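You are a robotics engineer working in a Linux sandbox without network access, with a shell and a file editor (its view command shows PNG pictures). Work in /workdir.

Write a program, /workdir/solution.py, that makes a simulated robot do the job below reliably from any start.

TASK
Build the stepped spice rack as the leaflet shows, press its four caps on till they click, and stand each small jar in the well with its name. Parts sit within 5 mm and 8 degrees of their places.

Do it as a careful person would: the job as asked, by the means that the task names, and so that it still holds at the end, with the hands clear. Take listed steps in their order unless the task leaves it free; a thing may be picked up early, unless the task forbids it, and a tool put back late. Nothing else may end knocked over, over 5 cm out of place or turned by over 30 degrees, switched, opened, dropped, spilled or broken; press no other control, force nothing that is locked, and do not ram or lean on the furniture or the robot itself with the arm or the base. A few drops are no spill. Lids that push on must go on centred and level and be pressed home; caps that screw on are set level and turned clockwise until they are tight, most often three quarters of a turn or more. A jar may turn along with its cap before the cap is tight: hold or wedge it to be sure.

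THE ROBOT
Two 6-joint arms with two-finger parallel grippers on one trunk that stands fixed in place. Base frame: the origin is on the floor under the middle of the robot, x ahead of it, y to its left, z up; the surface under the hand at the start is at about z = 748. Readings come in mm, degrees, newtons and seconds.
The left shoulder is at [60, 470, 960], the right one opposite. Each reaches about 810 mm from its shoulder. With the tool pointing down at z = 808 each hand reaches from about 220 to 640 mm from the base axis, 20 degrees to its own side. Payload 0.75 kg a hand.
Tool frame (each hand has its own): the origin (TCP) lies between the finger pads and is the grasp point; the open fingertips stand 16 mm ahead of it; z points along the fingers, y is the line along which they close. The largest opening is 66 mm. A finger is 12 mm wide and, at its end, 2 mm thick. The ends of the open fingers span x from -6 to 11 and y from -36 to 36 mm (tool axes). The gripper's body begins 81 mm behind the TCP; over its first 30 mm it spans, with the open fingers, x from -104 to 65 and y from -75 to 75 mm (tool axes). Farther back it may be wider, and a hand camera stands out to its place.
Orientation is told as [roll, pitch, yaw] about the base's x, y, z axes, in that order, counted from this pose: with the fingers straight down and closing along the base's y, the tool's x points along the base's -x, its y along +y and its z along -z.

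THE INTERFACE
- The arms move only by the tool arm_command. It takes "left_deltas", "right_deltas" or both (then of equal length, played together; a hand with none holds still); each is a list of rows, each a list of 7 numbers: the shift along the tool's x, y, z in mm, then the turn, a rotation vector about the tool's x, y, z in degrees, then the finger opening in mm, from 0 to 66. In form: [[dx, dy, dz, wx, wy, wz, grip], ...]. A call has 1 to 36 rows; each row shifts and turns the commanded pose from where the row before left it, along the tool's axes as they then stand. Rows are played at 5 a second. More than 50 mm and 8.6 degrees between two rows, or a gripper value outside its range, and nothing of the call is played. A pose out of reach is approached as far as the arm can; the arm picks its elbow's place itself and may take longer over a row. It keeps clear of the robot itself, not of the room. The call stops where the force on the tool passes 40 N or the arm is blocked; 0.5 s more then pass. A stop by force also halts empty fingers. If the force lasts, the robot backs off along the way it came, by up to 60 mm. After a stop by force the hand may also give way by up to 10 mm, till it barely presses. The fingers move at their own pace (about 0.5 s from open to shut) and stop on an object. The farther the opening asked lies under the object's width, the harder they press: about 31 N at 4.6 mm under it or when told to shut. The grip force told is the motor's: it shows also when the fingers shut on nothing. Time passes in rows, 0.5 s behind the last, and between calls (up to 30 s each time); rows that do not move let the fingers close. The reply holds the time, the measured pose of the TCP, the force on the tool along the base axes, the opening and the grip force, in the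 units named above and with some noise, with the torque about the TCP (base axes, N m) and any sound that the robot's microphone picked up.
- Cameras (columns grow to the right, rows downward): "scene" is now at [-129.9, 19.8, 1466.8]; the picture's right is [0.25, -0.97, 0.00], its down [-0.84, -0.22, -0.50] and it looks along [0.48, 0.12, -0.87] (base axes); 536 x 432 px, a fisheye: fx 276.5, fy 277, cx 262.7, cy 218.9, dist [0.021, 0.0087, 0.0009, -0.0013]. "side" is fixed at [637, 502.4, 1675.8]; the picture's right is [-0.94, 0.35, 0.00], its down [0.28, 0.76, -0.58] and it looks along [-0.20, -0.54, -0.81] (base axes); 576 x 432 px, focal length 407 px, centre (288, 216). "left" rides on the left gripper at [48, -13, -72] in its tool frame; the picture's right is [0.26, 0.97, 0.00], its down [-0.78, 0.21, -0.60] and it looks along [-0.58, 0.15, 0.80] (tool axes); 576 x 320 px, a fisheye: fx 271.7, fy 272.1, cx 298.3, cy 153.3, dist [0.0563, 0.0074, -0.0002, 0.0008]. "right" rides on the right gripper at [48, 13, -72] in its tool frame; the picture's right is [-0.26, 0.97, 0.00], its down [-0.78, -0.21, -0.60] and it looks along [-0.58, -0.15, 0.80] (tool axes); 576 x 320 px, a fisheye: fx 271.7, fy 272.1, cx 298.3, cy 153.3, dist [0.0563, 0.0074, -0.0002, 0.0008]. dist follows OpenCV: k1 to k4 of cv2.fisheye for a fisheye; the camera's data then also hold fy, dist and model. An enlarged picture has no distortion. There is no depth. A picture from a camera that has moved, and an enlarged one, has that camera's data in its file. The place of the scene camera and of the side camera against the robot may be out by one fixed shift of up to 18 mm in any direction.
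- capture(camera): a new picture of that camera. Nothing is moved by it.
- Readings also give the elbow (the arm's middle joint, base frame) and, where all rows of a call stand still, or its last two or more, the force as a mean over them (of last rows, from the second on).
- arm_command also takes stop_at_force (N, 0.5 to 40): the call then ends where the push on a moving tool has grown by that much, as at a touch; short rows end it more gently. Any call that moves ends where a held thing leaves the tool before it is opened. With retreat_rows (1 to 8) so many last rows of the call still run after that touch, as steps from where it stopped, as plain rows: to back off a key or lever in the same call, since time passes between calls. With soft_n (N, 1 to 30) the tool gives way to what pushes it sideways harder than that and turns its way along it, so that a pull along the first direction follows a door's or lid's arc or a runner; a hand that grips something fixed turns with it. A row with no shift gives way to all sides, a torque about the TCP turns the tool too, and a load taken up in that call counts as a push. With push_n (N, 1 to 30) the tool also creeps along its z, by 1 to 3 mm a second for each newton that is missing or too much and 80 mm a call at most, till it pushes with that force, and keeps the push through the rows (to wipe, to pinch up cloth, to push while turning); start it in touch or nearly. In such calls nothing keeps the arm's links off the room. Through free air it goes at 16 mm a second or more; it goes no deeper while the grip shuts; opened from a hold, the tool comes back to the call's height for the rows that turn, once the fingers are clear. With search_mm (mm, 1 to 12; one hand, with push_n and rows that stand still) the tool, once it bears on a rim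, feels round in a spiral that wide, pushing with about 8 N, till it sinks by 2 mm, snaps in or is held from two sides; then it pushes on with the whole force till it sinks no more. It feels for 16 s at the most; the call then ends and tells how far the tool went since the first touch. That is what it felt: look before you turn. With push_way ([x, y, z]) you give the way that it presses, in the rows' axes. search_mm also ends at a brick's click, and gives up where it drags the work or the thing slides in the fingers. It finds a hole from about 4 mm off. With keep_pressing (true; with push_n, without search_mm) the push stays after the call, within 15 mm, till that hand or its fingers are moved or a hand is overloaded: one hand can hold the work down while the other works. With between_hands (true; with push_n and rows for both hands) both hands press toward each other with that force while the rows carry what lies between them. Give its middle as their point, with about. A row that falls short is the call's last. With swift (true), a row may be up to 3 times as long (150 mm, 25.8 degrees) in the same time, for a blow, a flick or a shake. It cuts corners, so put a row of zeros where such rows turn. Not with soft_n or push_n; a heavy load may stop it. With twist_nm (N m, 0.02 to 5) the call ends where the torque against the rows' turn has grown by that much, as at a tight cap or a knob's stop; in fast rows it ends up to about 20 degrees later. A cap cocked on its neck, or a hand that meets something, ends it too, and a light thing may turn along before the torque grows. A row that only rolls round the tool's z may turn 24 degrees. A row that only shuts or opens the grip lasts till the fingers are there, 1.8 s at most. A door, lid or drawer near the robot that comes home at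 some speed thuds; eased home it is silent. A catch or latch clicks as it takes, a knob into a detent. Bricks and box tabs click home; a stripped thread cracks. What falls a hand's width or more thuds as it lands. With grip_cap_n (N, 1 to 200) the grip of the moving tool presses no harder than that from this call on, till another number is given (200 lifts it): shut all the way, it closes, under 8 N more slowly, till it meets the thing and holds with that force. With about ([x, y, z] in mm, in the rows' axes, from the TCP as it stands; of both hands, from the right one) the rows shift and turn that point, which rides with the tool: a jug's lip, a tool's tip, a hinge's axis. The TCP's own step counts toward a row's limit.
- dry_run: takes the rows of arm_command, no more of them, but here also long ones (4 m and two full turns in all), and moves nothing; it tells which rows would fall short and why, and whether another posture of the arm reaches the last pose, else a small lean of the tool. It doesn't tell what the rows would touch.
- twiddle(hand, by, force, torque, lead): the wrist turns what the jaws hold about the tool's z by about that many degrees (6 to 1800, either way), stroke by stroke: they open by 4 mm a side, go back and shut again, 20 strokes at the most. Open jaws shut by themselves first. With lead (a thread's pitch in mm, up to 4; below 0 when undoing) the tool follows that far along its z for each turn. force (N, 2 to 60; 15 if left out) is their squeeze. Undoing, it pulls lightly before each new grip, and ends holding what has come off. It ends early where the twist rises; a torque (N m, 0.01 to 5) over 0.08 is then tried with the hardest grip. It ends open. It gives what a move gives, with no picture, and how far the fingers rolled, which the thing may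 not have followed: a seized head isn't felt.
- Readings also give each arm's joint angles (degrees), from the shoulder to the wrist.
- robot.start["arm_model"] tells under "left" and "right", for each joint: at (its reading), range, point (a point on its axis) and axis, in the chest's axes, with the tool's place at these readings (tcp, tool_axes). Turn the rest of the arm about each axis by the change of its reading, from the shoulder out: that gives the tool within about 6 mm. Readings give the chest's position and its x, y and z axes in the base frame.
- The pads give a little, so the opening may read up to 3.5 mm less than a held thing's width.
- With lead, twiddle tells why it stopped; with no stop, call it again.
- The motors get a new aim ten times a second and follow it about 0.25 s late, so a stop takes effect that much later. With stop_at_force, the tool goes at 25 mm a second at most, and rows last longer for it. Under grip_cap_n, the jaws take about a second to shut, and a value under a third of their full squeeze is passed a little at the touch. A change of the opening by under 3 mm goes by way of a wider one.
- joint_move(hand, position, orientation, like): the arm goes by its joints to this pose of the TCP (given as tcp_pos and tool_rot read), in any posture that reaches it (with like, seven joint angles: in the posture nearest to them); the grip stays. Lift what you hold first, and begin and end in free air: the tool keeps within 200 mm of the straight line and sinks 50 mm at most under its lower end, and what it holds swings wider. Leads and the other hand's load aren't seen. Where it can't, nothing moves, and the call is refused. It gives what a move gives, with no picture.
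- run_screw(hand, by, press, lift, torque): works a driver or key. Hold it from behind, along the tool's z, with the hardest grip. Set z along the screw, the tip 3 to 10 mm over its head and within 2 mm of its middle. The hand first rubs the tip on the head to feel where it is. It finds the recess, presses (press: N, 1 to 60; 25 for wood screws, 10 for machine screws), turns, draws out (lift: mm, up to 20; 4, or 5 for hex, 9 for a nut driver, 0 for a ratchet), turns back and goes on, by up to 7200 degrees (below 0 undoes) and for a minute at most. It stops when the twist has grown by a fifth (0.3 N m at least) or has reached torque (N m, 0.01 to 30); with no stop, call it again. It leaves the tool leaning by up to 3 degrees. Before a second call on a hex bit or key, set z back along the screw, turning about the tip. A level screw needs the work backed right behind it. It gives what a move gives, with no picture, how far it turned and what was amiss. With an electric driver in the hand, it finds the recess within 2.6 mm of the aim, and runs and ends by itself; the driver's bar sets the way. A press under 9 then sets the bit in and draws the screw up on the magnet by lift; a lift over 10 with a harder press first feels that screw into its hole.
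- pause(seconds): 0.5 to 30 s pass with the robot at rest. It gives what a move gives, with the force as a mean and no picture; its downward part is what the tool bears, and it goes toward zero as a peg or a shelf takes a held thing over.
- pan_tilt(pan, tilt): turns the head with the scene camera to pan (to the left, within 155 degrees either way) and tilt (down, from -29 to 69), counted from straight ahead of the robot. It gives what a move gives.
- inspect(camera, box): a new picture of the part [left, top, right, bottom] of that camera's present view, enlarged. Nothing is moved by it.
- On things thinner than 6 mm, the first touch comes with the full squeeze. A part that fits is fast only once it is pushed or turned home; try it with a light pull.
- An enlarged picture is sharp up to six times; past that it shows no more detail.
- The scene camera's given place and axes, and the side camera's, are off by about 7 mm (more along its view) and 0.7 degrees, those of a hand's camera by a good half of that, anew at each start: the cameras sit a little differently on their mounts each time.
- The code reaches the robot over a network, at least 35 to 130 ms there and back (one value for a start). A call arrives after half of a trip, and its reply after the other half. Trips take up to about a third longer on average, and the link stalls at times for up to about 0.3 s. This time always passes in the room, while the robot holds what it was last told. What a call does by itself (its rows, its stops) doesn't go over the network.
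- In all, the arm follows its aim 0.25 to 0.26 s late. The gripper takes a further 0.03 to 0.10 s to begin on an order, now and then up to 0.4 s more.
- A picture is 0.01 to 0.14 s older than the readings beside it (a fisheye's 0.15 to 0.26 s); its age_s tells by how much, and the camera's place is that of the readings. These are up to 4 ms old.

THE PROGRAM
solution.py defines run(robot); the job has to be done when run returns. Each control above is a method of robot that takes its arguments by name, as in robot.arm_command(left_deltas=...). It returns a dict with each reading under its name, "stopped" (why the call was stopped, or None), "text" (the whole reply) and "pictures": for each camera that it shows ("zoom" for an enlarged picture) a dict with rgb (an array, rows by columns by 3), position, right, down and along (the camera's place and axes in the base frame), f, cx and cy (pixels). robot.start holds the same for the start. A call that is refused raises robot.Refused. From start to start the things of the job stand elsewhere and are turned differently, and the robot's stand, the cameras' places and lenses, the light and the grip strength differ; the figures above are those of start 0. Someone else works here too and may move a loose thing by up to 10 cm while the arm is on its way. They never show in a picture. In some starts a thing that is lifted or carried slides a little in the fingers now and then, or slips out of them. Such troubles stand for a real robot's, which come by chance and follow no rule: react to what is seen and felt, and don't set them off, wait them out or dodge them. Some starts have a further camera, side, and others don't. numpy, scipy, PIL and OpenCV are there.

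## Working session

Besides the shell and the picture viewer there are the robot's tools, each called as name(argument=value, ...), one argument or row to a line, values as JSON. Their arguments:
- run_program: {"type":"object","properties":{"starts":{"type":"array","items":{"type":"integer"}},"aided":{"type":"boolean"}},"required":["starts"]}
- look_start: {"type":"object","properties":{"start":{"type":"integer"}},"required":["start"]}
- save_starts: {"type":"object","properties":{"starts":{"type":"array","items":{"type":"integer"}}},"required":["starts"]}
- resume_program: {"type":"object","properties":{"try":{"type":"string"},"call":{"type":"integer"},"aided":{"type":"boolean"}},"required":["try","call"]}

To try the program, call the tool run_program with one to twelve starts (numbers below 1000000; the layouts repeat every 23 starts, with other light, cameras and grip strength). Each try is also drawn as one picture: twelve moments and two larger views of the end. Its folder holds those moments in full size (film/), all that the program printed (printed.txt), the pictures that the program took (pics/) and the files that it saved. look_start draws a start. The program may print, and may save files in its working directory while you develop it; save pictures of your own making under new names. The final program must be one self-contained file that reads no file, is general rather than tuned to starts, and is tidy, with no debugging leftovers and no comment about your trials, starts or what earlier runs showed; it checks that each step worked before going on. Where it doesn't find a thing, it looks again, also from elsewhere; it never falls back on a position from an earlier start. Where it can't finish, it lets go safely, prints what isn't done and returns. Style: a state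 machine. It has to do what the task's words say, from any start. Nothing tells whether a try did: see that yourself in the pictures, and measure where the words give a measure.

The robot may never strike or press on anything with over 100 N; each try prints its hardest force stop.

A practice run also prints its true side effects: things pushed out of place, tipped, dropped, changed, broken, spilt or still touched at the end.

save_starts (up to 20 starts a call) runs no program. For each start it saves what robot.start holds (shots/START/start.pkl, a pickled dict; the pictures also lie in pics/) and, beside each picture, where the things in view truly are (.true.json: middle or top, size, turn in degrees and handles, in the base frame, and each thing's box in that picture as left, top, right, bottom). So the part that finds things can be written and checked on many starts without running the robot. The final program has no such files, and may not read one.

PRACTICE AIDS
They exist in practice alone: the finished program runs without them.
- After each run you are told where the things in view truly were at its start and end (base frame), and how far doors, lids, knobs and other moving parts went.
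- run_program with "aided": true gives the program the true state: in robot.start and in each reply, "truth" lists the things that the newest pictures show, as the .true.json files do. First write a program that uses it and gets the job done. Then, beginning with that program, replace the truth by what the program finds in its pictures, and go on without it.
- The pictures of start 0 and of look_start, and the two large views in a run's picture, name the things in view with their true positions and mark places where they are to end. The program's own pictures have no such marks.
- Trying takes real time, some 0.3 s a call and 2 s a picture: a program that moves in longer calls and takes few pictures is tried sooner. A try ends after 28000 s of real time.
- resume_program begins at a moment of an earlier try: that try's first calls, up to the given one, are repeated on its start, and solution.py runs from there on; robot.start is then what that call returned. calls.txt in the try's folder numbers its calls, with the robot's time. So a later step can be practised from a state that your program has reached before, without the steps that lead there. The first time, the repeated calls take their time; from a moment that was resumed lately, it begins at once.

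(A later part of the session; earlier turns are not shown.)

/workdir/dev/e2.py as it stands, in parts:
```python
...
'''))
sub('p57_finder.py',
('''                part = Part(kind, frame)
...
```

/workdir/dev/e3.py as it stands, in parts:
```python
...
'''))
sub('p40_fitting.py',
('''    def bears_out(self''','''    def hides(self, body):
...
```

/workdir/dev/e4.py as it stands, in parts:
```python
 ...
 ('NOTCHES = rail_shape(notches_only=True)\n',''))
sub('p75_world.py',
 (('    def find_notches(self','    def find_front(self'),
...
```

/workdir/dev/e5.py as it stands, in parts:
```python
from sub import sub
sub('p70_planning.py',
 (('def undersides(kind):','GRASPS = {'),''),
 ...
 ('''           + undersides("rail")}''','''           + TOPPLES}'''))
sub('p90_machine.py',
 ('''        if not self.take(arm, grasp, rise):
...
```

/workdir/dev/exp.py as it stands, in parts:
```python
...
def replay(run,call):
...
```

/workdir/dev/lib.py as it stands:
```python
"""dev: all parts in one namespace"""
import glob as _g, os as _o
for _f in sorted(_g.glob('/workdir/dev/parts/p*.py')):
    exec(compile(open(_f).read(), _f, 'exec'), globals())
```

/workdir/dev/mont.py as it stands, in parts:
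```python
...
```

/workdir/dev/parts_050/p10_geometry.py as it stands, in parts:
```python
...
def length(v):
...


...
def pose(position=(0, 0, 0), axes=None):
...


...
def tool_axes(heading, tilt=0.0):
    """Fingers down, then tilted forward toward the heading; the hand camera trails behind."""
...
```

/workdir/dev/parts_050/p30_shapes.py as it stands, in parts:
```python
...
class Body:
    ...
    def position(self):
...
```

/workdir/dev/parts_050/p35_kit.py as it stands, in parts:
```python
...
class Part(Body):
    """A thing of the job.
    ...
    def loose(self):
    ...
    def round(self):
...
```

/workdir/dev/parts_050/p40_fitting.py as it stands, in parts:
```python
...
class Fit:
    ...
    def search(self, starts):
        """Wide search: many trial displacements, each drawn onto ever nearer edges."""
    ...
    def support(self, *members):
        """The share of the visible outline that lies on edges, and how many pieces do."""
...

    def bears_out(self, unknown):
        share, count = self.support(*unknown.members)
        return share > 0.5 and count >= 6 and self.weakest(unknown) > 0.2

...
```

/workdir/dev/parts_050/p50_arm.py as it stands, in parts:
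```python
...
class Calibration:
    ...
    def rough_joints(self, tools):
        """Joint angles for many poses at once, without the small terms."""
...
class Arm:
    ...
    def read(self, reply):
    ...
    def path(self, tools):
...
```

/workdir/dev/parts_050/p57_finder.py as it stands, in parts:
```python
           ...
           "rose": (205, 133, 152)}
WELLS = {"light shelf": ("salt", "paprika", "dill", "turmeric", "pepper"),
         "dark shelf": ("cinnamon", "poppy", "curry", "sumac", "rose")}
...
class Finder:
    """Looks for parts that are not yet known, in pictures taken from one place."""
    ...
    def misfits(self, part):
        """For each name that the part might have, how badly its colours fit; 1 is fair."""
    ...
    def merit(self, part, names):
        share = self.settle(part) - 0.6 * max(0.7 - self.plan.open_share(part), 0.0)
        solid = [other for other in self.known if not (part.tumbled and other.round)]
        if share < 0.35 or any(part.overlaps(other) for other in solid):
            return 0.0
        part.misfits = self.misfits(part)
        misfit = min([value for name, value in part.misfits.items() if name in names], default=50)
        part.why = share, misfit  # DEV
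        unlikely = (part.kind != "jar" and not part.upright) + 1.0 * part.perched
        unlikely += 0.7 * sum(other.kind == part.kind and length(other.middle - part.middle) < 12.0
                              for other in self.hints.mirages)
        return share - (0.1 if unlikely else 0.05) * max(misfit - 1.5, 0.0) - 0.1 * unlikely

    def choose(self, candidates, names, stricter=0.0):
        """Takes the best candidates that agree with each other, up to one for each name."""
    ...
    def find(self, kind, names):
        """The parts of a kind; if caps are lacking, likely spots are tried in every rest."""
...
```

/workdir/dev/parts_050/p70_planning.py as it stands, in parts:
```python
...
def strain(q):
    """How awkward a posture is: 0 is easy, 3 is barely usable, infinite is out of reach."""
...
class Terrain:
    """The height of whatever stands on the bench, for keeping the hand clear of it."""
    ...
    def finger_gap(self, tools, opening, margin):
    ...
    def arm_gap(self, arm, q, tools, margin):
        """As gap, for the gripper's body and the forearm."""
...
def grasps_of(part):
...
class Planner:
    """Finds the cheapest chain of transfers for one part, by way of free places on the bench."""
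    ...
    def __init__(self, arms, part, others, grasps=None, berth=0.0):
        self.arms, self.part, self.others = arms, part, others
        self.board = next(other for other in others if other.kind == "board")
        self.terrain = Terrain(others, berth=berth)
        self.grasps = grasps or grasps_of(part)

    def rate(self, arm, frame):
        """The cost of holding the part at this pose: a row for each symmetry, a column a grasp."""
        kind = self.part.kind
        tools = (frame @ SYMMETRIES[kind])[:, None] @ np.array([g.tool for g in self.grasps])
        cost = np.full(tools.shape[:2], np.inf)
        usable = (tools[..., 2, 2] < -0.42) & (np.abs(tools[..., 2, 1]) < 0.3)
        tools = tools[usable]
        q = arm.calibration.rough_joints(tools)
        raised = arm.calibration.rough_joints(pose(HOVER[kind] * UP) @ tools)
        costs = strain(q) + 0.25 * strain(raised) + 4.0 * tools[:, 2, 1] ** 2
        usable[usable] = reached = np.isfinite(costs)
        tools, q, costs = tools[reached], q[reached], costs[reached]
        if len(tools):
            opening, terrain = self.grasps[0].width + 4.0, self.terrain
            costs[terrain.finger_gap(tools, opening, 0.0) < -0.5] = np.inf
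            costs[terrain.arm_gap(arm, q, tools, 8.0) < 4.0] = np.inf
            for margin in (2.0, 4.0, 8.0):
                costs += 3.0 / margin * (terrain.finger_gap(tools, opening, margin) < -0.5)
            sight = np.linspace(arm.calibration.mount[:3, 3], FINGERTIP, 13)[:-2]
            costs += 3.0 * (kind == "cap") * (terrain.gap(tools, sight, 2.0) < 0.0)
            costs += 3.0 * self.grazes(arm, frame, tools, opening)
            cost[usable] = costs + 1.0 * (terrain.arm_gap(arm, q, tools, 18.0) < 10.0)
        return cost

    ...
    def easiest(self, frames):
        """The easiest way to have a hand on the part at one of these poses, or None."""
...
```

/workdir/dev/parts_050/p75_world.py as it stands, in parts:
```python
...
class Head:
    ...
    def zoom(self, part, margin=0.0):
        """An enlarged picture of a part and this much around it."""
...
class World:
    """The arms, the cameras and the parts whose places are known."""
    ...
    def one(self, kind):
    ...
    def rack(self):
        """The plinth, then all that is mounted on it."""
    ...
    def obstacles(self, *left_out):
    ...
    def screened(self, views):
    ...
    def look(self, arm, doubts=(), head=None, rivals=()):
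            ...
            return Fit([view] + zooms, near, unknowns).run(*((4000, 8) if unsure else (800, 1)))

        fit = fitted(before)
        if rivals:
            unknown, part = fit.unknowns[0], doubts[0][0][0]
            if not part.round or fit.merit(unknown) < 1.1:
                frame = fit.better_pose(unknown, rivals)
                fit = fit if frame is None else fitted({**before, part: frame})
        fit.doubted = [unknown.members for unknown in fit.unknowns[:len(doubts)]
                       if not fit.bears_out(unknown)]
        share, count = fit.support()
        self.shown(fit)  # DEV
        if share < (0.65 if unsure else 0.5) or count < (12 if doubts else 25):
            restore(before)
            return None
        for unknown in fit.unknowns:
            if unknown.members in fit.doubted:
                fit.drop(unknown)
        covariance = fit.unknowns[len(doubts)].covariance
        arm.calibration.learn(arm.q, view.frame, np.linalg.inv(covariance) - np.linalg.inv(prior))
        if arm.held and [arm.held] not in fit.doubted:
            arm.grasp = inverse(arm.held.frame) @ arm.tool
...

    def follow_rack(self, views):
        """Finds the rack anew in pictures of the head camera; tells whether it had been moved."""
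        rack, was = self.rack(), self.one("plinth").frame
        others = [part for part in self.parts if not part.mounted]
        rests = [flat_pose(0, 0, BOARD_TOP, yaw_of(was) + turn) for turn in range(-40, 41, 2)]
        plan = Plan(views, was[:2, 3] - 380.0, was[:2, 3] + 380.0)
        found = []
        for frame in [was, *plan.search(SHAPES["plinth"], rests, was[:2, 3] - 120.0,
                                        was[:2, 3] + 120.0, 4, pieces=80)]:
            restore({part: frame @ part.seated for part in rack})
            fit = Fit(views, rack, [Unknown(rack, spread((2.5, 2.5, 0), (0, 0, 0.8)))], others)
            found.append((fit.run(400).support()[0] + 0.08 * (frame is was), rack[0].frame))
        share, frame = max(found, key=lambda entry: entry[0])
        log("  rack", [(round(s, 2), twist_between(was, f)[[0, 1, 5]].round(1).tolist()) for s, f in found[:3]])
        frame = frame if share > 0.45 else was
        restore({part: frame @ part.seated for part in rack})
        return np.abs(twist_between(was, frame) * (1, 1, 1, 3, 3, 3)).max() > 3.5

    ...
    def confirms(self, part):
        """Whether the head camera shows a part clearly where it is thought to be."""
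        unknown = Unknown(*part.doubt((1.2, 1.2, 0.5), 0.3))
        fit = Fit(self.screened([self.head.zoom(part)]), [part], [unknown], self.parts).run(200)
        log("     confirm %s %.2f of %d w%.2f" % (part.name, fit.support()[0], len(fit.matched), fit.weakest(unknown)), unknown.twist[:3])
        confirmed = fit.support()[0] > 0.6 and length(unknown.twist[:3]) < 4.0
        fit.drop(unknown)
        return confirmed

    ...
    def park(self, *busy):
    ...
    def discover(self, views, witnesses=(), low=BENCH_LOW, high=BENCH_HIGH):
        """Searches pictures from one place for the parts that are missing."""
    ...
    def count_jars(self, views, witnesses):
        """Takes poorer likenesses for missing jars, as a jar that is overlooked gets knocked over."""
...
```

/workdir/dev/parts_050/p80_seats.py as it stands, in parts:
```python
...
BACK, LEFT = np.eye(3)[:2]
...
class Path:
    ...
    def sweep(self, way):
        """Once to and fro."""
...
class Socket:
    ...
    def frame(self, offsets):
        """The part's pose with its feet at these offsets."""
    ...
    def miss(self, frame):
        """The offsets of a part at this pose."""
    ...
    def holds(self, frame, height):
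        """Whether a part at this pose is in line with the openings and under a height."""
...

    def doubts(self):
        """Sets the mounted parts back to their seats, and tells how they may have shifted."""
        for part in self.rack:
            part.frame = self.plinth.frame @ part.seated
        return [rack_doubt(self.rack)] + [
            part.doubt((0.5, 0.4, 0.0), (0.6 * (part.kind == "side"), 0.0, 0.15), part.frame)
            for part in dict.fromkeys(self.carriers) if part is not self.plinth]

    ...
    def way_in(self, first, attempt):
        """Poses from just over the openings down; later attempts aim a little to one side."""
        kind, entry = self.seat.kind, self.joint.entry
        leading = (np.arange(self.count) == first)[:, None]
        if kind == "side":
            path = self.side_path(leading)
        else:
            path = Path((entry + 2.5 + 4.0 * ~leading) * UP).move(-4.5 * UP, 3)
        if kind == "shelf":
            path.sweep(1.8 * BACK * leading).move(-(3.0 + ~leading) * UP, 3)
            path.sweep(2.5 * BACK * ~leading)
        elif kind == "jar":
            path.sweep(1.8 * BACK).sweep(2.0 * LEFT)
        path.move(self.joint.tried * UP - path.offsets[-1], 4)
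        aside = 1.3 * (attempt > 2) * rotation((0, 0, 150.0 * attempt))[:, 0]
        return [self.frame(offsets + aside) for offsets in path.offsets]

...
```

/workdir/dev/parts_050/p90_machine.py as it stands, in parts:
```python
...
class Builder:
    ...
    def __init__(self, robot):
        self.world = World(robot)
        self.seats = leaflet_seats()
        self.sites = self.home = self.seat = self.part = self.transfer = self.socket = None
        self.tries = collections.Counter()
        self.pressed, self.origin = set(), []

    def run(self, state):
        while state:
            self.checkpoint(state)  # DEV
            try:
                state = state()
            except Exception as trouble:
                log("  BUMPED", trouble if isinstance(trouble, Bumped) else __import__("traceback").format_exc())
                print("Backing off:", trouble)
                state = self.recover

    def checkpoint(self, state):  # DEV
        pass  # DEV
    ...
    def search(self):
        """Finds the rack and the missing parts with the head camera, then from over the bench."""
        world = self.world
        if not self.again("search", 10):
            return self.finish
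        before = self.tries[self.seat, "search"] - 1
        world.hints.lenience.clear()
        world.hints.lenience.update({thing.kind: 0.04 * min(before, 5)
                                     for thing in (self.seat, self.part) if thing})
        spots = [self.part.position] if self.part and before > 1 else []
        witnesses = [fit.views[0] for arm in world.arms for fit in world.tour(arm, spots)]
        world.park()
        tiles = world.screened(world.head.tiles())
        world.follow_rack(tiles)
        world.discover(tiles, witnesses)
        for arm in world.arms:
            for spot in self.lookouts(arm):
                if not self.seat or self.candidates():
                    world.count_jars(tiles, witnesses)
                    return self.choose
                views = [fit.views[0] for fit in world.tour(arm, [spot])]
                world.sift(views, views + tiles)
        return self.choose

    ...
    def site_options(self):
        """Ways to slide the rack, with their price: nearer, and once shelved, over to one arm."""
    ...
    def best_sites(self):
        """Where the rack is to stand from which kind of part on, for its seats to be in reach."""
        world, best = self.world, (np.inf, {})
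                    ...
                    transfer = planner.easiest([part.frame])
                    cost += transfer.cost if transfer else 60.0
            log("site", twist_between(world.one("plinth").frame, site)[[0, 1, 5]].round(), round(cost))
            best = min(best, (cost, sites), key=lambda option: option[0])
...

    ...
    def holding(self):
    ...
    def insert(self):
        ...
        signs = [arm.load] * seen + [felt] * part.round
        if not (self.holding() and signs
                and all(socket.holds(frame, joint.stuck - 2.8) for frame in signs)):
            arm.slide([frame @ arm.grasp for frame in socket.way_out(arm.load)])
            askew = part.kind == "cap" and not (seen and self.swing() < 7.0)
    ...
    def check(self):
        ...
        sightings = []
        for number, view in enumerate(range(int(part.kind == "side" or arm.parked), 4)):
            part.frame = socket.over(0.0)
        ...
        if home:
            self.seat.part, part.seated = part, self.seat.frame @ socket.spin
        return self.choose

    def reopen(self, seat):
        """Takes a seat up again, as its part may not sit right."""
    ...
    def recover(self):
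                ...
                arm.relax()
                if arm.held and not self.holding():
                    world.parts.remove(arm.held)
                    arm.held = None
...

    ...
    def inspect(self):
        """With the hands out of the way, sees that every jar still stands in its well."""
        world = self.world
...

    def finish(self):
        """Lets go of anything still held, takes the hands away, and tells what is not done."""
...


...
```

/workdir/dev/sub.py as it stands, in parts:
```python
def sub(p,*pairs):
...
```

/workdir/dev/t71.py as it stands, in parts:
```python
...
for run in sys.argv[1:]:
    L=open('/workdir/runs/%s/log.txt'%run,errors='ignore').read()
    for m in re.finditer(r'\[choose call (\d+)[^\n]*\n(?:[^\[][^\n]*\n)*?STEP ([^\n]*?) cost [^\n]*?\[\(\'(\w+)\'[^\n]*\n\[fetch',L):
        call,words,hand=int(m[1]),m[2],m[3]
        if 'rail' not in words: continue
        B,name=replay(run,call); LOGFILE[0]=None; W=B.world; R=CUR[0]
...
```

```bash
cd /workdir; python - <<'EOF'
import re,glob,numpy as np
rows=[]
for f in sorted(glob.glob('runs/0[345][0348]_start*/log.txt')):
    L=open(f,errors='ignore').read()
    for blk in L.split('\nSTEP ')[1:]:
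        if ' jar ' not in blk[:20] or '[check' not in blk: continue
        fe=re.findall(r'felt \[\[([^\]]*)\]\]',blk); i=re.findall(r'IN\? \w+ \[\[([^\]]*)\]\]',blk)
        if fe: rows.append((f[5:17],blk.split()[0],eval(fe[-1]),eval(i[-1]),len(fe),re.findall(r'STAYS \[(.*?)\]\n',blk)))
z=np.array([r[2][2] for r in rows]); print(len(z),np.histogram(z,np.arange(-4,5,0.5)))
for r in sorted(rows,key=lambda r:-r[2][2])[:20]: print(*r)
print([r for r in rows if '136' in r[0] and r[1]=='rose'])
EOF
grep -a "confirm" runs/0{33,38,44,50}_start*/log.txt | awk '{print int($4*20)/20}' | sort | uniq -c; python dev/mont.py v/m.png 3 0.8 $(for s in 136:585 137:540 138:527; do python - <<EOF
import glob
d='/workdir/runs/050_start${s%:*}'
ns=[int(l.split()[0]) for l in open(d+'/calls.txt') if 'capture' in l or 'inspect' in l]
ps=sorted(glob.glob(d+'/pics/*.png'),key=lambda p:int(p.split('/')[-1].split('_')[0])); P=dict(zip(ns[::-1],ps[::-1])); print(P[${s#*:}+1])
EOF
done)
```

```text
384 (array([  0,   0,   0,   0,   0,   4,  21,  58, 125, 100,  50,  16,   3,
         3,   1,   2,   1]), array([-4. , -3.5, -3. , -2.5, -2. , -1.5, -1. , -0.5,  0. ,  0.5,  1. ,
        1.5,  2. ,  2.5,  3. ,  3.5,  4. ,  4.5]))
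050_start136 rose (1.5, 2.0, 4.1) (0.1, 1.3, 4.2) 3 ['[0.7, -1.0, 4.8]', '[0.5, 1.3, -1.0]']
044_start131 poppy (2.0, -0.6, 3.5) (2.8, -0.1, 3.8) 1 ['[-0.3, 1.8, 0.3]']
050_start137 turmeric (2.3, -2.6, 3.5) (0.7, -2.0, 4.0) 2 ['[-0.7, 2.2, -0.5]']
050_start139 dill (-0.3, -0.4, 3.1) (0.1, 0.7, 3.5) 4 ['[-1.7, -0.8, -0.1]']
050_start138 turmeric (-0.6, -0.7, 2.6) (-1.0, -0.0, 2.8) 1 ['[2.2, 1.1, 2.5]']
033_start108 curry (2.1, -0.7, 2.5) (-0.6, 0.9, 0.6) 1 ['[-0.5, 1.2, 1.3]']
050_start144 paprika (0.3, 0.0, 2.5) (-0.9, 0.4, 1.2) 1 ['[0.8, -0.5, 1.5]']
033_start102 paprika (0.2, 0.6, 2.4) (0.4, 0.3, 0.8) 1 ['[1.7, 1.7, -0.1]']
044_start132 cinnamon (0.2, -0.3, 2.3) (0.2, 0.2, 1.5) 1 ['[0.7, -0.3, 1.2]']
044_start128 cinnamon (0.9, -0.7, 2.2) (-0.9, 1.1, 2.0) 1 ['[2.0, -0.7, 2.2]']
033_start105 cinnamon (1.0, 1.4, 1.8) (1.9, 0.3, 0.9) 1 ['[1.2, 0.9, 1.4]']
033_start107 poppy (1.1, 1.3, 1.8) (1.6, 1.8, 1.5) 1 ['[0.0, -0.4, 1.9]']
044_start131 salt (0.3, -0.3, 1.8) (1.1, -0.6, 0.9) 1 ['[1.1, -0.3, 0.9]']
038_start118 sumac (0.8, 1.2, 1.7) (0.9, 1.2, 0.9) 1 ['[0.9, -2.0, 1.5]']
044_start127 curry (-0.1, -1.3, 1.7) (-0.4, -2.1, 1.4) 1 ['[-0.3, 0.1, 0.4]']
044_start131 curry (2.3, -0.6, 1.7) (1.5, 2.0, 0.9) 1 ['[0.4, 1.5, 0.8]']
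033_start107 curry (1.5, 1.6, 1.6) (1.0, 0.7, 1.7) 1 ['[0.7, 0.5, 2.5]']
033_start109 cinnamon (0.4, 0.5, 1.6) (-0.6, 0.5, 2.0) 1 ['[0.4, 0.9, 1.8]']
044_start129 sumac (-0.2, -0.1, 1.6) (1.2, -2.1, 0.1) 1 ['[0.2, 0.6, 1.2]']
050_start142 sumac (1.0, 3.2, 1.6) (-2.5, -2.5, 1.2) 1 ['[-2.6, -0.5, 0.2]']
[('050_start136', 'rose', (1.5, 2.0, 4.1), (0.1, 1.3, 4.2), 3, ['[0.7, -1.0, 4.8]', '[0.5, 1.3, -1.0]'])]
      3 0.45
      3 0.6
     14 0.65
     47 0.7
     66 0.75
     33 0.8
      4 0.85
```

View /workdir/v/m.png

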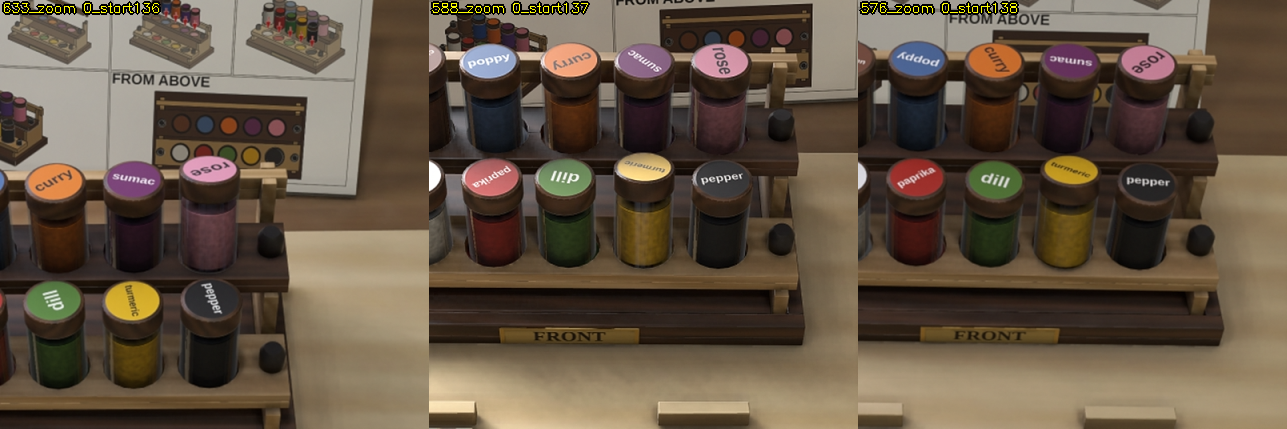

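```bash
cd /workdir; F='s/| plinth.*//; s/| cam.*//'; echo == 145; sed -n '/^STEP dark/,$p' runs/050_start145/log.txt | grep -av "near \|rival\|own \|STOP" | sed "$F" | cut -c1-140 | head -42; echo == 141; sed -n '/^STEP cinnamon/,$p' runs/050_start141/log.txt | grep -av "near \|rival\|own \|rack" | sed "$F" | cut -c1-140 | sed -n 14,44p; echo == 146; grep -a "^missing" runs/050_start146/log.txt;  sed -n '/^STEP paprika/,$p' runs/050_start146/log.txt | grep -av "near \|rival\|own \|rack" | sed "$F" | cut -c1-140 | sed -n 14,40p
```

```text
== 145
STEP dark shelf cost 43.3 [('left', 477.0, 319.0), ('left', 572.0, -56.0)] grasp [ 0. -4. 18.] tilt 50
[fetch call 114 t 270 cpu 56 real 503]
   look 30 sup 0.91 300 | dark shelf 0.91 216 w0.83 (-0.4 -0.5 1.5 0.3 0.3 -0.1) 
   look 31 sup 0.92 146 | dark shelf 0.95 132 w0.81 (0.1 -0.2 -0.2 0 0 0.1) 
  before closing [ 0.95  1.64  0.26  0.1  -0.05  0.12]
  width 55.6
[carry call 123 t 290 cpu 57 real 524]
   look 32 sup 0.98 376 | dark shelf 0.98 227 w0.95 (0.3 -0.7 0.2 0.2 0.6 0.2) 
   look 33 sup 0.97 128 | dark shelf 0.97 112 w0.92 (-0.5 -0.1 0.8 0.3 0.2 -0.2) 
[choose call 130 t 302 cpu 58 real 547]
STEP dark shelf cost 36.0 [('left', 572.0, -56.0)] grasp [-0. 90. 20.] tilt 50
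[fetch call 130 t 302 cpu 59 real 548]
   look 34 sup 0.95 337 | dark shelf 0.94 152 w0.88 (0.3 -0.2 -0.2 -0.6 -0.4 0) 
   look 35 sup 0.91 148 | dark shelf 0.90 127 w0.49 (-0.3 0.8 -0.3 0 0 0.2) 
  before closing [0.32 0.21 0.65 0.1  0.03 0.38]
  width 55.9
[carry call 137 t 314 cpu 59 real 566]
[insert call 138 t 322 cpu 60 real 576]
   look 36 sup 0.93 756 | dark shelf 0.94 269 w0.82 (0.8 -0.5 1.0 -0.1 0.1 0) 
  hover miss 0 [[-2.0, -1.7, -5.9], [-3.4, -1.7, -7.9]]
  hover miss 0 [[-0.6, 1.2, -5.5], [-0.0, 1.2, -7.1]]
  hover miss 0 [[-0.1, 1.0, -4.2], [0.0, 1.0, -5.7]]
  felt [[-1.9, -2.6, 14.7], [-4.0, -1.7, 14.7]]
   look 37 sup 0.90 706 | dark shelf 0.84 226 w0.51 (-0.3 1.6 0 4.1 0.1 0.4) 
  IN? True [[0.9, -0.4, 22.4], [1.4, 0.1, 3.9]]
  BUMPED out of reach
[recover call 147 t 335 cpu 64 real 626]
  rack [(0.53, [-3.7, 3.0, -1.8]), (0.62, [-14.7, 33.7, -1.0]), (0.82, [-14.5, 22.7, -1.2])]
[carry call 151 t 342 cpu 65 real 637]
  BUMPED stopped in row 6 (left hand): the force on the tool passed its limit at 40 N (the readings are from after the stop); the commanded 
[recover call 152 t 345 cpu 65 real 642]
  BUMPED stopped in row 9 (left hand): the force on the tool passed its limit at 40 N (the readings are from after the stop); the commanded 
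[recover call 154 t 348 cpu 65 real 646]
  BUMPED stopped in row 7 (left hand): the force on the tool passed its limit at 40 N (the readings are from after the stop); the commanded 
[recover call 156 t 351 cpu 65 real 652]
  BUMPED stopped in row 8 (left hand): the force on the tool passed its limit at 40 N (the readings are from after the stop); the commanded 
[recover call 158 t 354 cpu 65 real 667]
  BUMPED stopped in row 9 (left hand): the force on the tool passed its limit at 40 N (the readings are from after the stop); the commanded 
[recover call 160 t 357 cpu 65 real 672]
  BUMPED stopped in row 7 (left hand): the force on the tool passed its limit at 40 N (the readings are from after the stop); the commanded 
[recover call 162 t 360 cpu 65 real 676]
  BUMPED stopped in row 8 (left hand): the force on the tool passed its limit at 40 N (the readings are from after the stop); the commanded 
== 141
   look 98 sup 0.78 219 | cinnamon 0.71 72 w0.58 (0.2 -0.6 -0.1 0 0 0) 
  before closing [ 2.21  0.74  0.7   0.09  0.07 -0.12]
  width 38.5
[carry call 391 t 847 cpu 131 real 1232]
[insert call 392 t 851 cpu 131 real 1235]
   look 99 sup 0.82 234 | cinnamon 0.76 65 w0.55 (0.4 -0.9 0.2 -0.2 1.0 0) 
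  hover miss 0 [[-0.1, -0.3, -2.2]]
  felt [[0.2, -1.1, 1.2]]
   look 100 sup 0.83 233 | cinnamon 0.68 56 w0.43 (-0.1 0.2 0.1 0.4 0.1 0) 
  IN? True [[-0.1, 1.7, 1.2]]
[check call 398 t 863 cpu 132 real 1248]
   look 101 sup 0.81 242 | cinnamon 0.68 47 w0.56 (0.3 1.4 1.7 1.0 0.1 0) 
  STAYS [[-0.1, 1.4, 1.7]]
[choose call 399 t 863 cpu 133 real 1250]
STEP pepper jar cost 17.0 [('right', 538.0, -371.0), ('right', 478.0, -128.0)] grasp [-9.  0. 39.] tilt 60
[fetch call 399 t 863 cpu 133 real 1251]
   DRIFT [ 2.98 -4.07  5.31]
   look 102 sup 0.07 3 | pepper 0.07 3 w0.00 (0.3 -1.3 0.4 0 0 -3.1) 
[lose call 403 t 876 cpu 134 real 1259]
[search call 403 t 876 cpu 134 real 1259]
[choose call 414 t 883 cpu 139 real 1278]
[make_way call 414 t 883 cpu 139 real 1278]
[choose call 414 t 883 cpu 140 real 1279]
[make_way call 414 t 883 cpu 140 real 1279]
[choose call 414 t 883 cpu 140 real 1279]
[make_way call 414 t 883 cpu 140 real 1279]
[lose call 414 t 883 cpu 141 real 1280]
[search call 414 t 883 cpu 141 real 1280]
[choose call 424 t 883 cpu 146 real 1299]
[make_way call 424 t 883 cpu 147 real 1299]
[lose call 424 t 883 cpu 147 real 1299]
== 146
missing {}
[check call 496 t 971 cpu 154 real 1409]
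   look 131 sup 0.71 241 | paprika 0.58 30 w0.35 (-0.3 -0.5 0.1 1.1 0 0) 
  STAYS [[-0.9, 0.2, 0.1]]
[choose call 497 t 971 cpu 154 real 1411]
STEP salt jar cost 11.9 [('right', 365.0, 40.0), ('left', 467.0, 151.0)] grasp [ 3.  0. 73.] tilt 20
[fetch call 497 t 971 cpu 154 real 1412]
   look 132 sup 0.42 36 | salt 0.43 32 w0.36 (1.1 -0.1 -1.1 0 0 0) 
[lose call 499 t 977 cpu 154 real 1416]
[search call 499 t 977 cpu 154 real 1416]
   look 133 sup 0.77 332 
   look 134 sup 0.68 326 
   look 135 sup 0.85 151 
   look 136 sup 0.85 28 
   look 137 sup 0.59 17 
   look 138 sup 0.61 17 
   look 139 sup 0.87 33 
   look 140 sup 0.69 334 
   look 141 sup 0.64 316 
   look 142 sup 0.89 67 
   look 143 sup 0.63 19 
   look 144 sup 0.53 31 
   look 145 sup 0.23 9 
   look 146 sup 0.94 15 
[choose call 539 t 1061 cpu 179 real 1558]
[search call 539 t 1061 cpu 179 real 1558]
   look 147 sup 0.80 203 
   look 148 sup 0.82 335 
```

```bash
cd /workdir; grep -a "^site\|^DRAW\|left to go\|^STEP.*shelf\|^\[draw\|^ASIDE" runs/050_start145/log.txt | cut -c1-150; for r in 050_start138 044_start125; do grep -a "^site\|^DRAW\|^STEP.*dark shelf cost\|^STEP rail" runs/$r/log.txt | grep -av cap | head -12| cut -c1-110; done; grep -a "^STEP dark shelf cost" runs/0{33,38,44,50}_start*/log.txt | awk '{print int($5)}' | sort -n | tr '\n' ' '; python dev/mont.py v/m.png 2 0.9 runs/050_start146/fit132.jpg runs/050_start141/fit102.jpg runs/050_start146/fit144.jpg runs/050_start146/fit143.jpg; ls runs/050_start146/ckpt_5* runs/050_start145/ckpt*
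```

```text
site [0. 0. 0.] 13
site [-25.   0.   0.] 13
site [-41.   0.   0.] 13
site [-30.   0.  10.] 13
site [-30.   0. -10.] 13
site [ -51. -224.   -0.] 45
[draw call 89 t 214 cpu 50 real 416]
STEP light shelf cost 21.5 [('left', 509.0, -56.0)] grasp [ 0. 92. 16.] tilt 30
STEP dark shelf cost 43.3 [('left', 477.0, 319.0), ('left', 572.0, -56.0)] grasp [ 0. -4. 18.] tilt 50
STEP dark shelf cost 36.0 [('left', 572.0, -56.0)] grasp [-0. 90. 20.] tilt 50
site [0. 0. 0.] 12
site [-25.   0.   0.] 12
site [-41.   0.   0.] 12
site [-30.   0.  10.] 12
site [-30.   0. -10.] 12
site [ -53. -211.   -0.] 45
STEP dark shelf cost 40.6 [('left', 469.0, 227.0), ('left', 562.0, -69.0)] grasp [ 0. -4. 18.] tilt 40
STEP dark shelf cost 34.6 [('left', 562.0, -69.0)] grasp [-0. 87. 21.] tilt 40
STEP rail cost 17.3 [('left', 427.0, 67.0), ('right', 605.0, -70.0)] grasp [  0. -80.  20.] tilt 40
STEP rail cost 11.4 [('right', 605.0, -70.0)] grasp [ -0. 107.  23.] tilt 40
site [0. 0. 0.] 9
site [-25.   0.   0.] 10
site [-41.   0.   0.] 10
site [-30.   0.  10.] 10
site [-30.   0. -10.] 10
site [ -51. -214.   -0.] 45
STEP dark shelf cost 24.3 [('left', 351.0, 229.0), ('right', 568.0, -65.0)] grasp [ 0. -4. 18.] tilt 30
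STEP dark shelf cost 17.7 [('right', 568.0, -65.0)] grasp [  0. -92.  16.] tilt 30
STEP rail cost 14.2 [('right', 431.0, -11.0), ('right', 611.0, -66.0)] grasp [  0. -80.  20.] tilt 40
STEP rail cost 8.4 [('right', 611.0, -66.0)] grasp [-0. 97. 23.] tilt 40
STEP rail cost 8.4 [('right', 610.0, -65.0)] grasp [-0. 97. 23.] tilt 40
STEP rail cost 8.4 [('right', 610.0, -65.0)] grasp [ -0. 100.  22.] tilt 50
5 5 5 5 5 5 5 5 5 5 5 5 5 5 5 5 6 6 6 6 6 7 7 7 7 7 7 7 7 7 8 8 8 8 8 8 8 8 8 11 12 12 12 12 12 12 13 13 13 14 14 14 14 14 14 17 20 21 24 24 26 26 34 36 40 43 runs/050_start145/ckpt_114.pkl
runs/050_start145/ckpt_130.pkl
runs/050_start145/ckpt_147.pkl
runs/050_start145/ckpt_152.pkl
runs/050_start145/ckpt_154.pkl
runs/050_start145/ckpt_156.pkl
runs/050_start145/ckpt_158.pkl
runs/050_start145/ckpt_160.pkl
runs/050_start145/ckpt_162.pkl
runs/050_start145/ckpt_164.pkl
runs/050_start145/ckpt_166.pkl
runs/050_start145/ckpt_44.pkl
runs/050_start145/ckpt_66.pkl
runs/050_start145/ckpt_89.pkl
runs/050_start146/ckpt_539.pkl
runs/050_start146/ckpt_564.pkl
runs/050_start146/ckpt_589.pkl
```

View /workdir/v/m.png

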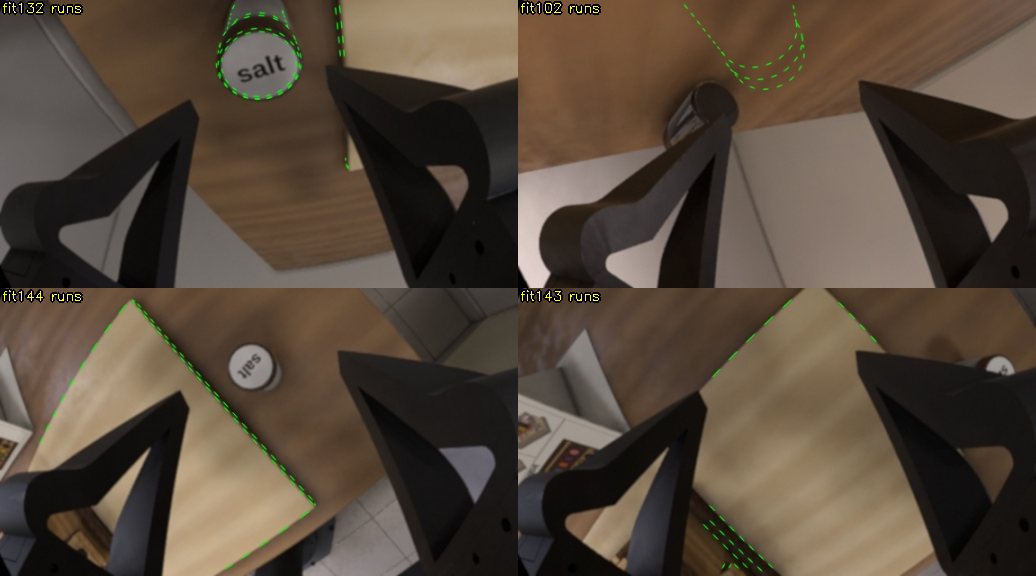

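```bash
cd /workdir/dev; cat > t75.py <<'EOF'
from exp import *
import glob,re
for run in sys.argv[1:] if (sys:=__import__('sys')) else []:
    L=open('/workdir/runs/%s/log.txt'%run,errors='ignore').read()
    call=int(re.search(r'\[choose call (\d+)[^\n]*\nsite',L)[1])
    B,name=replay(run,call); W=B.world
    fixed=W.obstacles(*W.rack(),*W.loose())
    for sites,cost in list(B.site_options())[:5]:
        site=sites['shelf']; cs=[]
        for count,seat in enumerate(B.seats,1):
            if seat.part is None:
                *built,part=(Part(o.kind,site@o.frame) for o in B.seats[:count])
                t=Planner(W.arms,part,[*fixed,Part('plinth',site),*built]).easiest([part.frame]); cs.append(t.cost if t else 60)
        print(run[-3:],round(cost,1),'sum %.1f'%sum(cs),'shelves %.1f %.1f rail %.1f'%(cs[0],cs[1],cs[6]),'caps %.1f jars %.1f'%(sum(cs[2:6]),sum(cs[7:])))
EOF
python t75.py 050_start145 044_start125 050_start143 > /tmp/t75.txt 2>&1 &
cat > t76.py <<'EOF'
from exp import *
World.shown=lambda s,f:None
B,name=replay('050_start146',499); W=B.world; LOGFILE[0]=None
om=Finder.merit
def m(s,p,n):
    r=om(s,p,n)
    if length((p.middle-(468,-445,0))[:2])<25 and p.upright: print('  cand',len(s.views),p.position.round(),round(r,2),np.round(getattr(p,'why',0),2))
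    return r
Finder.merit=m
try: B.search()
except Exception as e: print(repr(e))
B,name=replay('050_start141',414); W=B.world
p=[p for p in W.parts if p.name=='pepper'][0]; print(p.frame.round(2),p.middle)
arm=W.arms[1]; T=Terrain(W.obstacles(p))
for tilt in (50,55,60,65,70):
  for hd in (-10,):
    for dz in (0,8):
      tool=pose(p.middle+dz*UP,tool_axes(hd,tilt))@pose(8*UP-FINGERTIP); q=arm.calibration.rough_joints(tool[None]); print(tilt,hd,dz,q.round(),strain(q), np.isfinite(q).all() and T.arm_gap(arm,q,tool[None],8.0))
EOF
python t76.py | tail -40; wait; cat /tmp/t75.txt
```

```text
  cand 10 [ 468. -434.  748.] 0.46 [0.53 1.11]
  cand 11 [ 469. -434.  748.] 0.43 [0.5  0.51]
145 0.0 sum 13.0 shelves 0.3 2.8 rail 2.9 caps 2.2 jars 4.8
145 7.2 sum 6.5 shelves 0.1 0.6 rail 0.9 caps 1.7 jars 3.2
145 8.1 sum 5.5 shelves 0.1 0.4 rail 0.5 caps 1.7 jars 2.8
145 10.0 sum 9.3 shelves 0.1 1.8 rail 2.3 caps 1.8 jars 3.4
145 10.0 sum 6.1 shelves 0.1 0.3 rail 0.3 caps 2.1 jars 3.4
125 0.0 sum 9.3 shelves 0.2 1.2 rail 1.8 caps 2.1 jars 4.0
125 7.2 sum 6.1 shelves 0.1 0.5 rail 0.6 caps 1.7 jars 3.2
125 8.1 sum 4.7 shelves 0.0 0.3 rail 0.4 caps 1.7 jars 2.3
125 10.0 sum 7.9 shelves 0.1 0.8 rail 2.1 caps 1.7 jars 3.2
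125 10.0 sum 5.3 shelves 0.1 0.3 rail 0.3 caps 2.0 jars 2.7
143 0.0 sum 13.0 shelves 0.5 3.1 rail 3.6 caps 1.8 jars 4.0
143 7.2 sum 7.2 shelves 0.3 1.0 rail 1.1 caps 1.7 jars 3.1
143 8.1 sum 5.1 shelves 0.1 0.5 rail 0.7 caps 1.5 jars 2.2
143 10.0 sum 5.9 shelves 0.2 0.5 rail 0.5 caps 1.7 jars 3.0
143 10.0 sum 7.9 shelves 0.3 2.7 rail 0.9 caps 1.6 jars 2.5
Traceback (most recent call last):
  File "/workdir/dev/t76.py", line 13, in <module>
    p=[p for p in W.parts if p.name=='pepper'][0]; print(p.frame.round(2),p.middle)
      ~~~~~~~~~~~~~~~~~~~~~~~~~~~~~~~~~~~~~~~~^^^
IndexError: list index out of range
```

```bash
cd /workdir; grep -a -H "look .*| \(salt\|paprika\|dill\|turmeric\|pepper\|cinnamon\|poppy\|curry\|sumac\|rose\) 0\.[0-4]" runs/0{33,38,44,50}_start*/log.txt | awk '{print substr($1,15,3),$3,$5,$6,$8,$9,$10,$11,$12,$13,$14}' | tr '\n' ';'; echo; sed -n '/^STEP salt/,$p' runs/050_start146/log.txt | grep -a "^\[" | awk '{print $1,$3}' | tr '\n' ' '; cd dev; sed -i "s/replay('050_start141',414)/replay('050_start141',403); LOGFILE[0]=None; Finder.merit=om; B.search()/" t76.py; python t76.py | tail -16
```

```text
107 150 0.76 387 salt 0.39 26 w0.29 (-2.0 0.5 2.6;104 164 0.64 650 dill 0.42 41 w0.34 (0.1 0.9 0.4;120 97 0.56 141 curry 0.11 8 w0.05 (-0.3 -1.1 -0.4;128 118 0.65 192 salt 0.46 26 w0.39 (2.1 -0.7 0.2;131 80 0.51 65 sumac 0.11 7 w0.02 (-2.5 1.4 -0.5;136 119 0.68 312 cinnamon 0.36 22 w0.16 (-0.2 -0.4 0.2;137 136 0.60 116 paprika 0.25 19 w0.10 (6.9 -0.5 0;141 102 0.07 3 pepper 0.07 3 w0.00 (0.3 -1.3 0.4;144 81 0.31 29 rose 0.05 3 w0.04 (-0.6 -0.9 0.9;146 132 0.42 36 salt 0.43 32 w0.36 (1.1 -0.1 -1.1;146 161 0.47 41 salt 0.47 35 w0.37 (1.7 -0.2 -1.2;146 175 0.41 24 salt 0.37 17 w0.26 (0 0.6 -0.3;146 177 0.72 568 salt 0.42 31 w0.31 (-1.5 0 1.4;146 180 0.49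 44 salt 0.47 37 w0.42 (0.9 -0.7 -0.8;146 182 0.74 93 salt 0.28 10 w0.15 (2.7 -1.2 0.2;
[fetch 497 [lose 499 [search 499 [choose 539 [search 539 [choose 564 [make_way 564 [choose 564 [make_way 564 [choose 564 [make_way 564 [lose 564 [search 564 [choose 589 [make_way 589 [lose 589 [search 589 [choose 600 [fetch 600 [lose 602 [search 602 [choose 641 [fetch 641 [lose 643 [search 643 [choose 657 [fetch 657 [lose 660 [search 660 [choose 676 [fetch 676 [lose 678 [search 678 [choose 692 [fetch 692 [lose 694 [search 694 [choose 728 [make_way 728 [lose 728 [search 728 [choose 749 [make_way 749 [lose 749 [search 749 [finish 749   cand 10 [ 468. -434.  748.] 0.46 [0.53 1.11]
  cand 11 [ 469. -434.  748.] 0.43 [0.5  0.51]
[[  -0.      0.98   -0.22  752.09]
 [  -0.     -0.22   -0.98 -554.18]
 [  -1.      0.      0.    767.9 ]
 [   0.      0.      0.      1.  ]] [ 744.47 -588.65  767.9 ]
50 -10 0 [[-9. 57. 67. -3.  6.  3.]] [inf] [21.32]
50 -10 8 [[-9. 56. 68. -3.  6.  2.]] [inf] [29.32]
55 -10 0 [[  -9.   57.   71. -179.    3.  178.]] [inf] [12.83]
55 -10 8 [[  -9.   56.   71. -178.    2.  177.]] [inf] [20.83]
60 -10 0 [[  -9.   57.   74. -181.   11.  180.]] [inf] [4.39]
60 -10 8 [[  -9.   56.   74. -181.   11.  180.]] [inf] [12.39]
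65 -10 0 [[  -9.   58.   76. -181.   19.  181.]] [inf] [-3.93]
65 -10 8 [[  -9.   57.   76. -181.   19.  181.]] [inf] [4.07]
70 -10 0 [[  -9.   59.   77. -181.   27.  181.]] [inf] [-12.07]
70 -10 8 [[  -9.   58.   78. -181.   26.  181.]] [inf] [-4.07]
```

```bash
cd /workdir/dev; cat > e6.py <<'EOF'
from sub import sub
sub('p40_fitting.py',('''    def bears_out(self, unknown):
        share, count = self.support(*unknown.members)
        return share > 0.5 and''','''    def bears_out(self, unknown, allowance=0.0):
        share, count = self.support(*unknown.members)
        return share > 0.5 - allowance and'''))
sub('p57_finder.py',('''WELLS = {''','''FAINT = {"salt": 0.12}  # how much less of its outline shows, as the filling is as pale as glass
WELLS = {'''),
 ('''        misfit = min([value for name, value in part.misfits.items() if name in names], default=50)
''','''        misfit, name = min((part.misfits.get(name, 50.0), name) for name in names)
        share += 0.6 * FAINT.get(name, 0.0) * (part.upright and misfit < 1.5)
'''))
sub('p75_world.py',
 ('''        fit.doubted = [unknown.members for unknown in fit.unknowns[:len(doubts)]
                       if not fit.bears_out(unknown)]
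''','''        allowances = [self.allowance(group[0]) for group, *_ in doubts]
        fit.doubted = [unknown.members for unknown, allowance in zip(fit.unknowns, allowances)
                       if not fit.bears_out(unknown, allowance)]
'''),
 ('''        if share < (0.65 if unsure else 0.5) or count < (12 if doubts else 25):
''','''        least = 0.65 if unsure else 0.5 - max(allowances, default=0.0)
        if share < least or count < (12 if doubts else 25):
'''),
 ('''    def follow_rack(self, views):''','''    def allowance(self, part):
        """How much poorer a likeness will do for a part that is faint or has been hard to find."""
        return min(FAINT.get(part.name, 0.0) + self.hints.lenience.get(part.kind, 0.0) / 2, 0.18)

    def follow_rack(self, views):'''),
 ('''        confirmed = fit.support()[0] > 0.6 and length(unknown.twist[:3]) < 4.0
''','''        share = fit.support()[0] + 0.8 * FAINT.get(part.name, 0.0)
        confirmed = share > 0.55 and length(unknown.twist[:3]) < 4.5
'''))
sub('p80_seats.py',('''            path.sweep(1.8 * BACK).sweep(2.0 * LEFT)
''','''            reach = min(0.6 + 1.3 * attempt, 4.5)
            path.sweep(reach * BACK).sweep(reach * LEFT)
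'''))
sub('p90_machine.py',
 ('''        self.pressed, self.origin = set(), []
''','''        self.pressed, self.origin, self.jammed = set(), [], False
'''),
 ('''                state = self.recover

''','''                self.jammed = state == self.recover and "force" in str(trouble)
                state = self.recover

'''),
 ('''                if arm.held and not self.holding():
''','''                if arm.held and (self.jammed or not self.holding()):
'''),
 ('''                    cost += transfer.cost if transfer else 60.0
''','''                    cost += transfer.cost * (2 - part.round) if transfer else 90.0
'''),
 ('''        world.discover(tiles, witnesses)
        for arm in world.arms:
''','''        world.discover(tiles, witnesses)
        if before:
            world.count_jars(tiles, witnesses)
        for arm in world.arms:
'''),
 ('''        if not (self.holding() and signs
                and all(socket.holds(frame, joint.stuck - 2.8) for frame in signs)):
''','''        if not (self.holding() and signs and socket.has_taken(signs, attempt)):
'''),
 ('''            self.seat.part, part.seated = part, self.seat.frame @ socket.spin
        return self.choose
''','''            self.seat.part, part.seated = part, self.seat.frame @ socket.spin
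        awkward = part.kind == "jar" and self.tries[self.seat, "insert"] > 1
        return self.inspect if home and awkward else self.choose
'''),
 (('''        """With the hands out of the way, sees''','''    def finish(self):'''),
 '''        """With the hands away, sees that the last jar or, at the end, each jar stands straight."""
        world = self.world
        world.park()
        world.follow_rack(world.screened([world.head.zoom(world.one("plinth"), 30.0)]))
        for seat in [self.seat] if self.seat else self.seats:
            due = seat.kind == "jar" and self.tries[seat, "reset"] < 2
            if due and not world.confirms(seat.part):
                self.tries[seat, "reset"] += 1
                self.reopen(seat)
                self.part.perched = True
                return self.choose
        if self.seat:
            return self.choose
        return self.finish if self.home is None else self.put_back

'''))
sub('p80_seats.py',('''    def doubts(self):''','''    def has_taken(self, frames, attempt):
        """Whether a part felt or seen at these poses went in; a jar can wedge aslant half way."""
        height = np.mean([self.miss(frame)[:, 2] for frame in frames])
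        wedged = self.seat.kind == "jar" and height > 2.1 + 0.2 * attempt
        return not wedged and all(self.holds(frame, self.joint.stuck - 2.8) for frame in frames)

    def doubts(self):'''))
EOF
python e6.py; cat > t77.py <<'EOF'
from exp import *
World.shown=lambda s,f:None
for run,call in (('050_start137',532),('050_start138',519)):
  for nm in ('turmeric','curry','rose'):
    B,name=replay(run,call); W=B.world
    seat=[s for s in B.seats if s.name==nm][0]; B.reopen(seat); B.part.perched=True
    print(B.choose().__name__)
B,name=replay('050_start141',403); LOGFILE[0]=None; B.search(); W=B.world
p=[p for p in W.parts if p.name=='pepper'][0]; arm=W.arms[1]; T=Terrain(W.obstacles(p))
tools=((p.frame@SYMMETRIES['jar'])[:,None]@np.array([g.tool for g in GRASPS['jar']])).reshape(-1,4,4)
q=arm.calibration.rough_joints(tools); ok=np.isfinite(strain(q))
for t,s,f in zip(tools[ok],strain(q[ok]),T.finger_gap(tools[ok],44,0)):
    if f>-4: print(t[2,1:3].round(2),s.round(1),f.round(1))
EOF
python t77.py
```

```text
STEP turmeric jar cost 5.4 [('right', 518.0, -17.0)] grasp [-1.  0. 73.] tilt 30
fetch
STEP curry jar cost 5.8 [('left', 582.0, 33.0)] grasp [-3.  0. 73.] tilt 40
fetch
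STEP rose jar cost 5.6 [('right', 581.0, -69.0)] grasp [-1.  0. 73.] tilt 30
fetch
STEP turmeric jar cost 5.4 [('right', 498.0, -119.0)] grasp [-1.  0. 73.] tilt 30
fetch
STEP curry jar cost 5.7 [('right', 563.0, -69.0)] grasp [-1.  0. 73.] tilt 30
fetch
STEP rose jar cost 5.2 [('right', 561.0, -171.0)] grasp [ 1.  0. 73.] tilt 20
fetch
[ 0.5  -0.84] 5.2 -0.0
[ 0.5  -0.87] 3.7 1.0
[ 0.5  -0.84] 5.8 -0.1
[ 0.64 -0.66] 5.9 -1.6
[ 0.64 -0.69] 4.3 -1.5
[ 0.64 -0.66] 5.5 -2.9
[ 0.64 -0.74] 2.1 -2.5
[ 0.64 -0.77] 2.0 -1.7
[ 0.64 -0.74] 2.2 -2.6
[ 0.77 -0.56] 4.1 -3.6
[ 0.77 -0.58] 3.0 -3.5
[-0.5  -0.87] 3.7 1.0
[-0.5  -0.84] 4.6 -0.1
[-0.64 -0.74] 2.5 -2.5
[-0.64 -0.77] 2.0 -1.7
[-0.64 -0.74] 1.9 -2.6
[-0.64 -0.66] 4.6 -3.1
```

```bash
cd /workdir/dev; python - <<'EOF'
from sub import sub
sub('p70_planning.py',
 ('''        self.grasps = grasps or grasps_of(part)
''','''        self.grasps = grasps or grasps_of(part)
        self.roll = 0.52 if part.kind == "jar" and not berth else 0.3
'''),
 ('(np.abs(tools[..., 2, 1]) < 0.3)','(np.abs(tools[..., 2, 1]) < self.roll)'),
 ('''        usable[usable] = reached''','''        costs += 6.0 * (np.abs(tools[:, 2, 1]) > 0.3)
        usable[usable] = reached'''))
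sub('p90_machine.py',('range(int(part.kind == "side" or arm.parked), 4)','range(int(part.kind == "side"), 4)'))
EOF
python build.py /workdir/v/cand.py; (for l in 12 2 19; do python mock.py $l 2>&1 | tail -2 | tr '\n' ' ' | cut -c1-200; done > /tmp/a.txt) & (for l in 15 7; do python mock.py $l 0.05 2>&1 | tail -3 | tr '\n' ' '| cut -c1-200; done > /tmp/b.txt); wait; cat /tmp/a.txt /tmp/b.txt; cat build.py
```

```text
/workdir/v/cand.py 3302 lines; long: [2360, 2937, 3155, 3184, 3191]
The rack is built and filled. 402 
The rack is built and filled. 311 
The rack is built and filled. 327 
The rack is built and filled. 372 
The rack is built and filled. 265 
"""parts -> /workdir/solution.py (or the path given), without the development lines"""
import ast,glob,re,sys
HEAD='''"""Builds the stepped spice rack as its leaflet shows, and stands each jar in its well.

The head camera finds the parts, and the hand cameras measure each part and its seat from close by,
calibrating the arms as they go. A planner picks the hand, the hold and any hand-over. The state
machine at the end of the file fetches, mounts and checks one part after another.
"""

'''
text='\n\n'.join(open(f).read().strip('\n')+'\n' for f in sorted(glob.glob('/workdir/dev/parts/p*.py')))
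text=''.join(l for l in text.splitlines(True) if not l.rstrip().endswith('# DEV'))
lines=text.split('\n'); drop=set()
for node in ast.walk(ast.parse(text)):
    if isinstance(node,ast.Expr) and isinstance(node.value,ast.Call) and getattr(node.value.func,'id','')=='log':
        drop|=set(range(node.lineno-1,node.end_lineno))
text='\n'.join(l for i,l in enumerate(lines) if i not in drop)
text=re.sub(r'\n{4,}','\n\n\n',text); text=re.sub(r'\n\n\n(    )',r'\n\n\1',text)
text=HEAD+text
ast.parse(text); assert not re.search(r'(?<![\w.])log\(',text) and 'DEV' not in text
out=sys.argv[1] if len(sys.argv)>1 else '/workdir/solution.py'
open(out,'w').write(text)
print(out,text.count('\n'),'lines; long:',[i+1 for i,l in enumerate(text.split('\n')) if len(l)>100])
```

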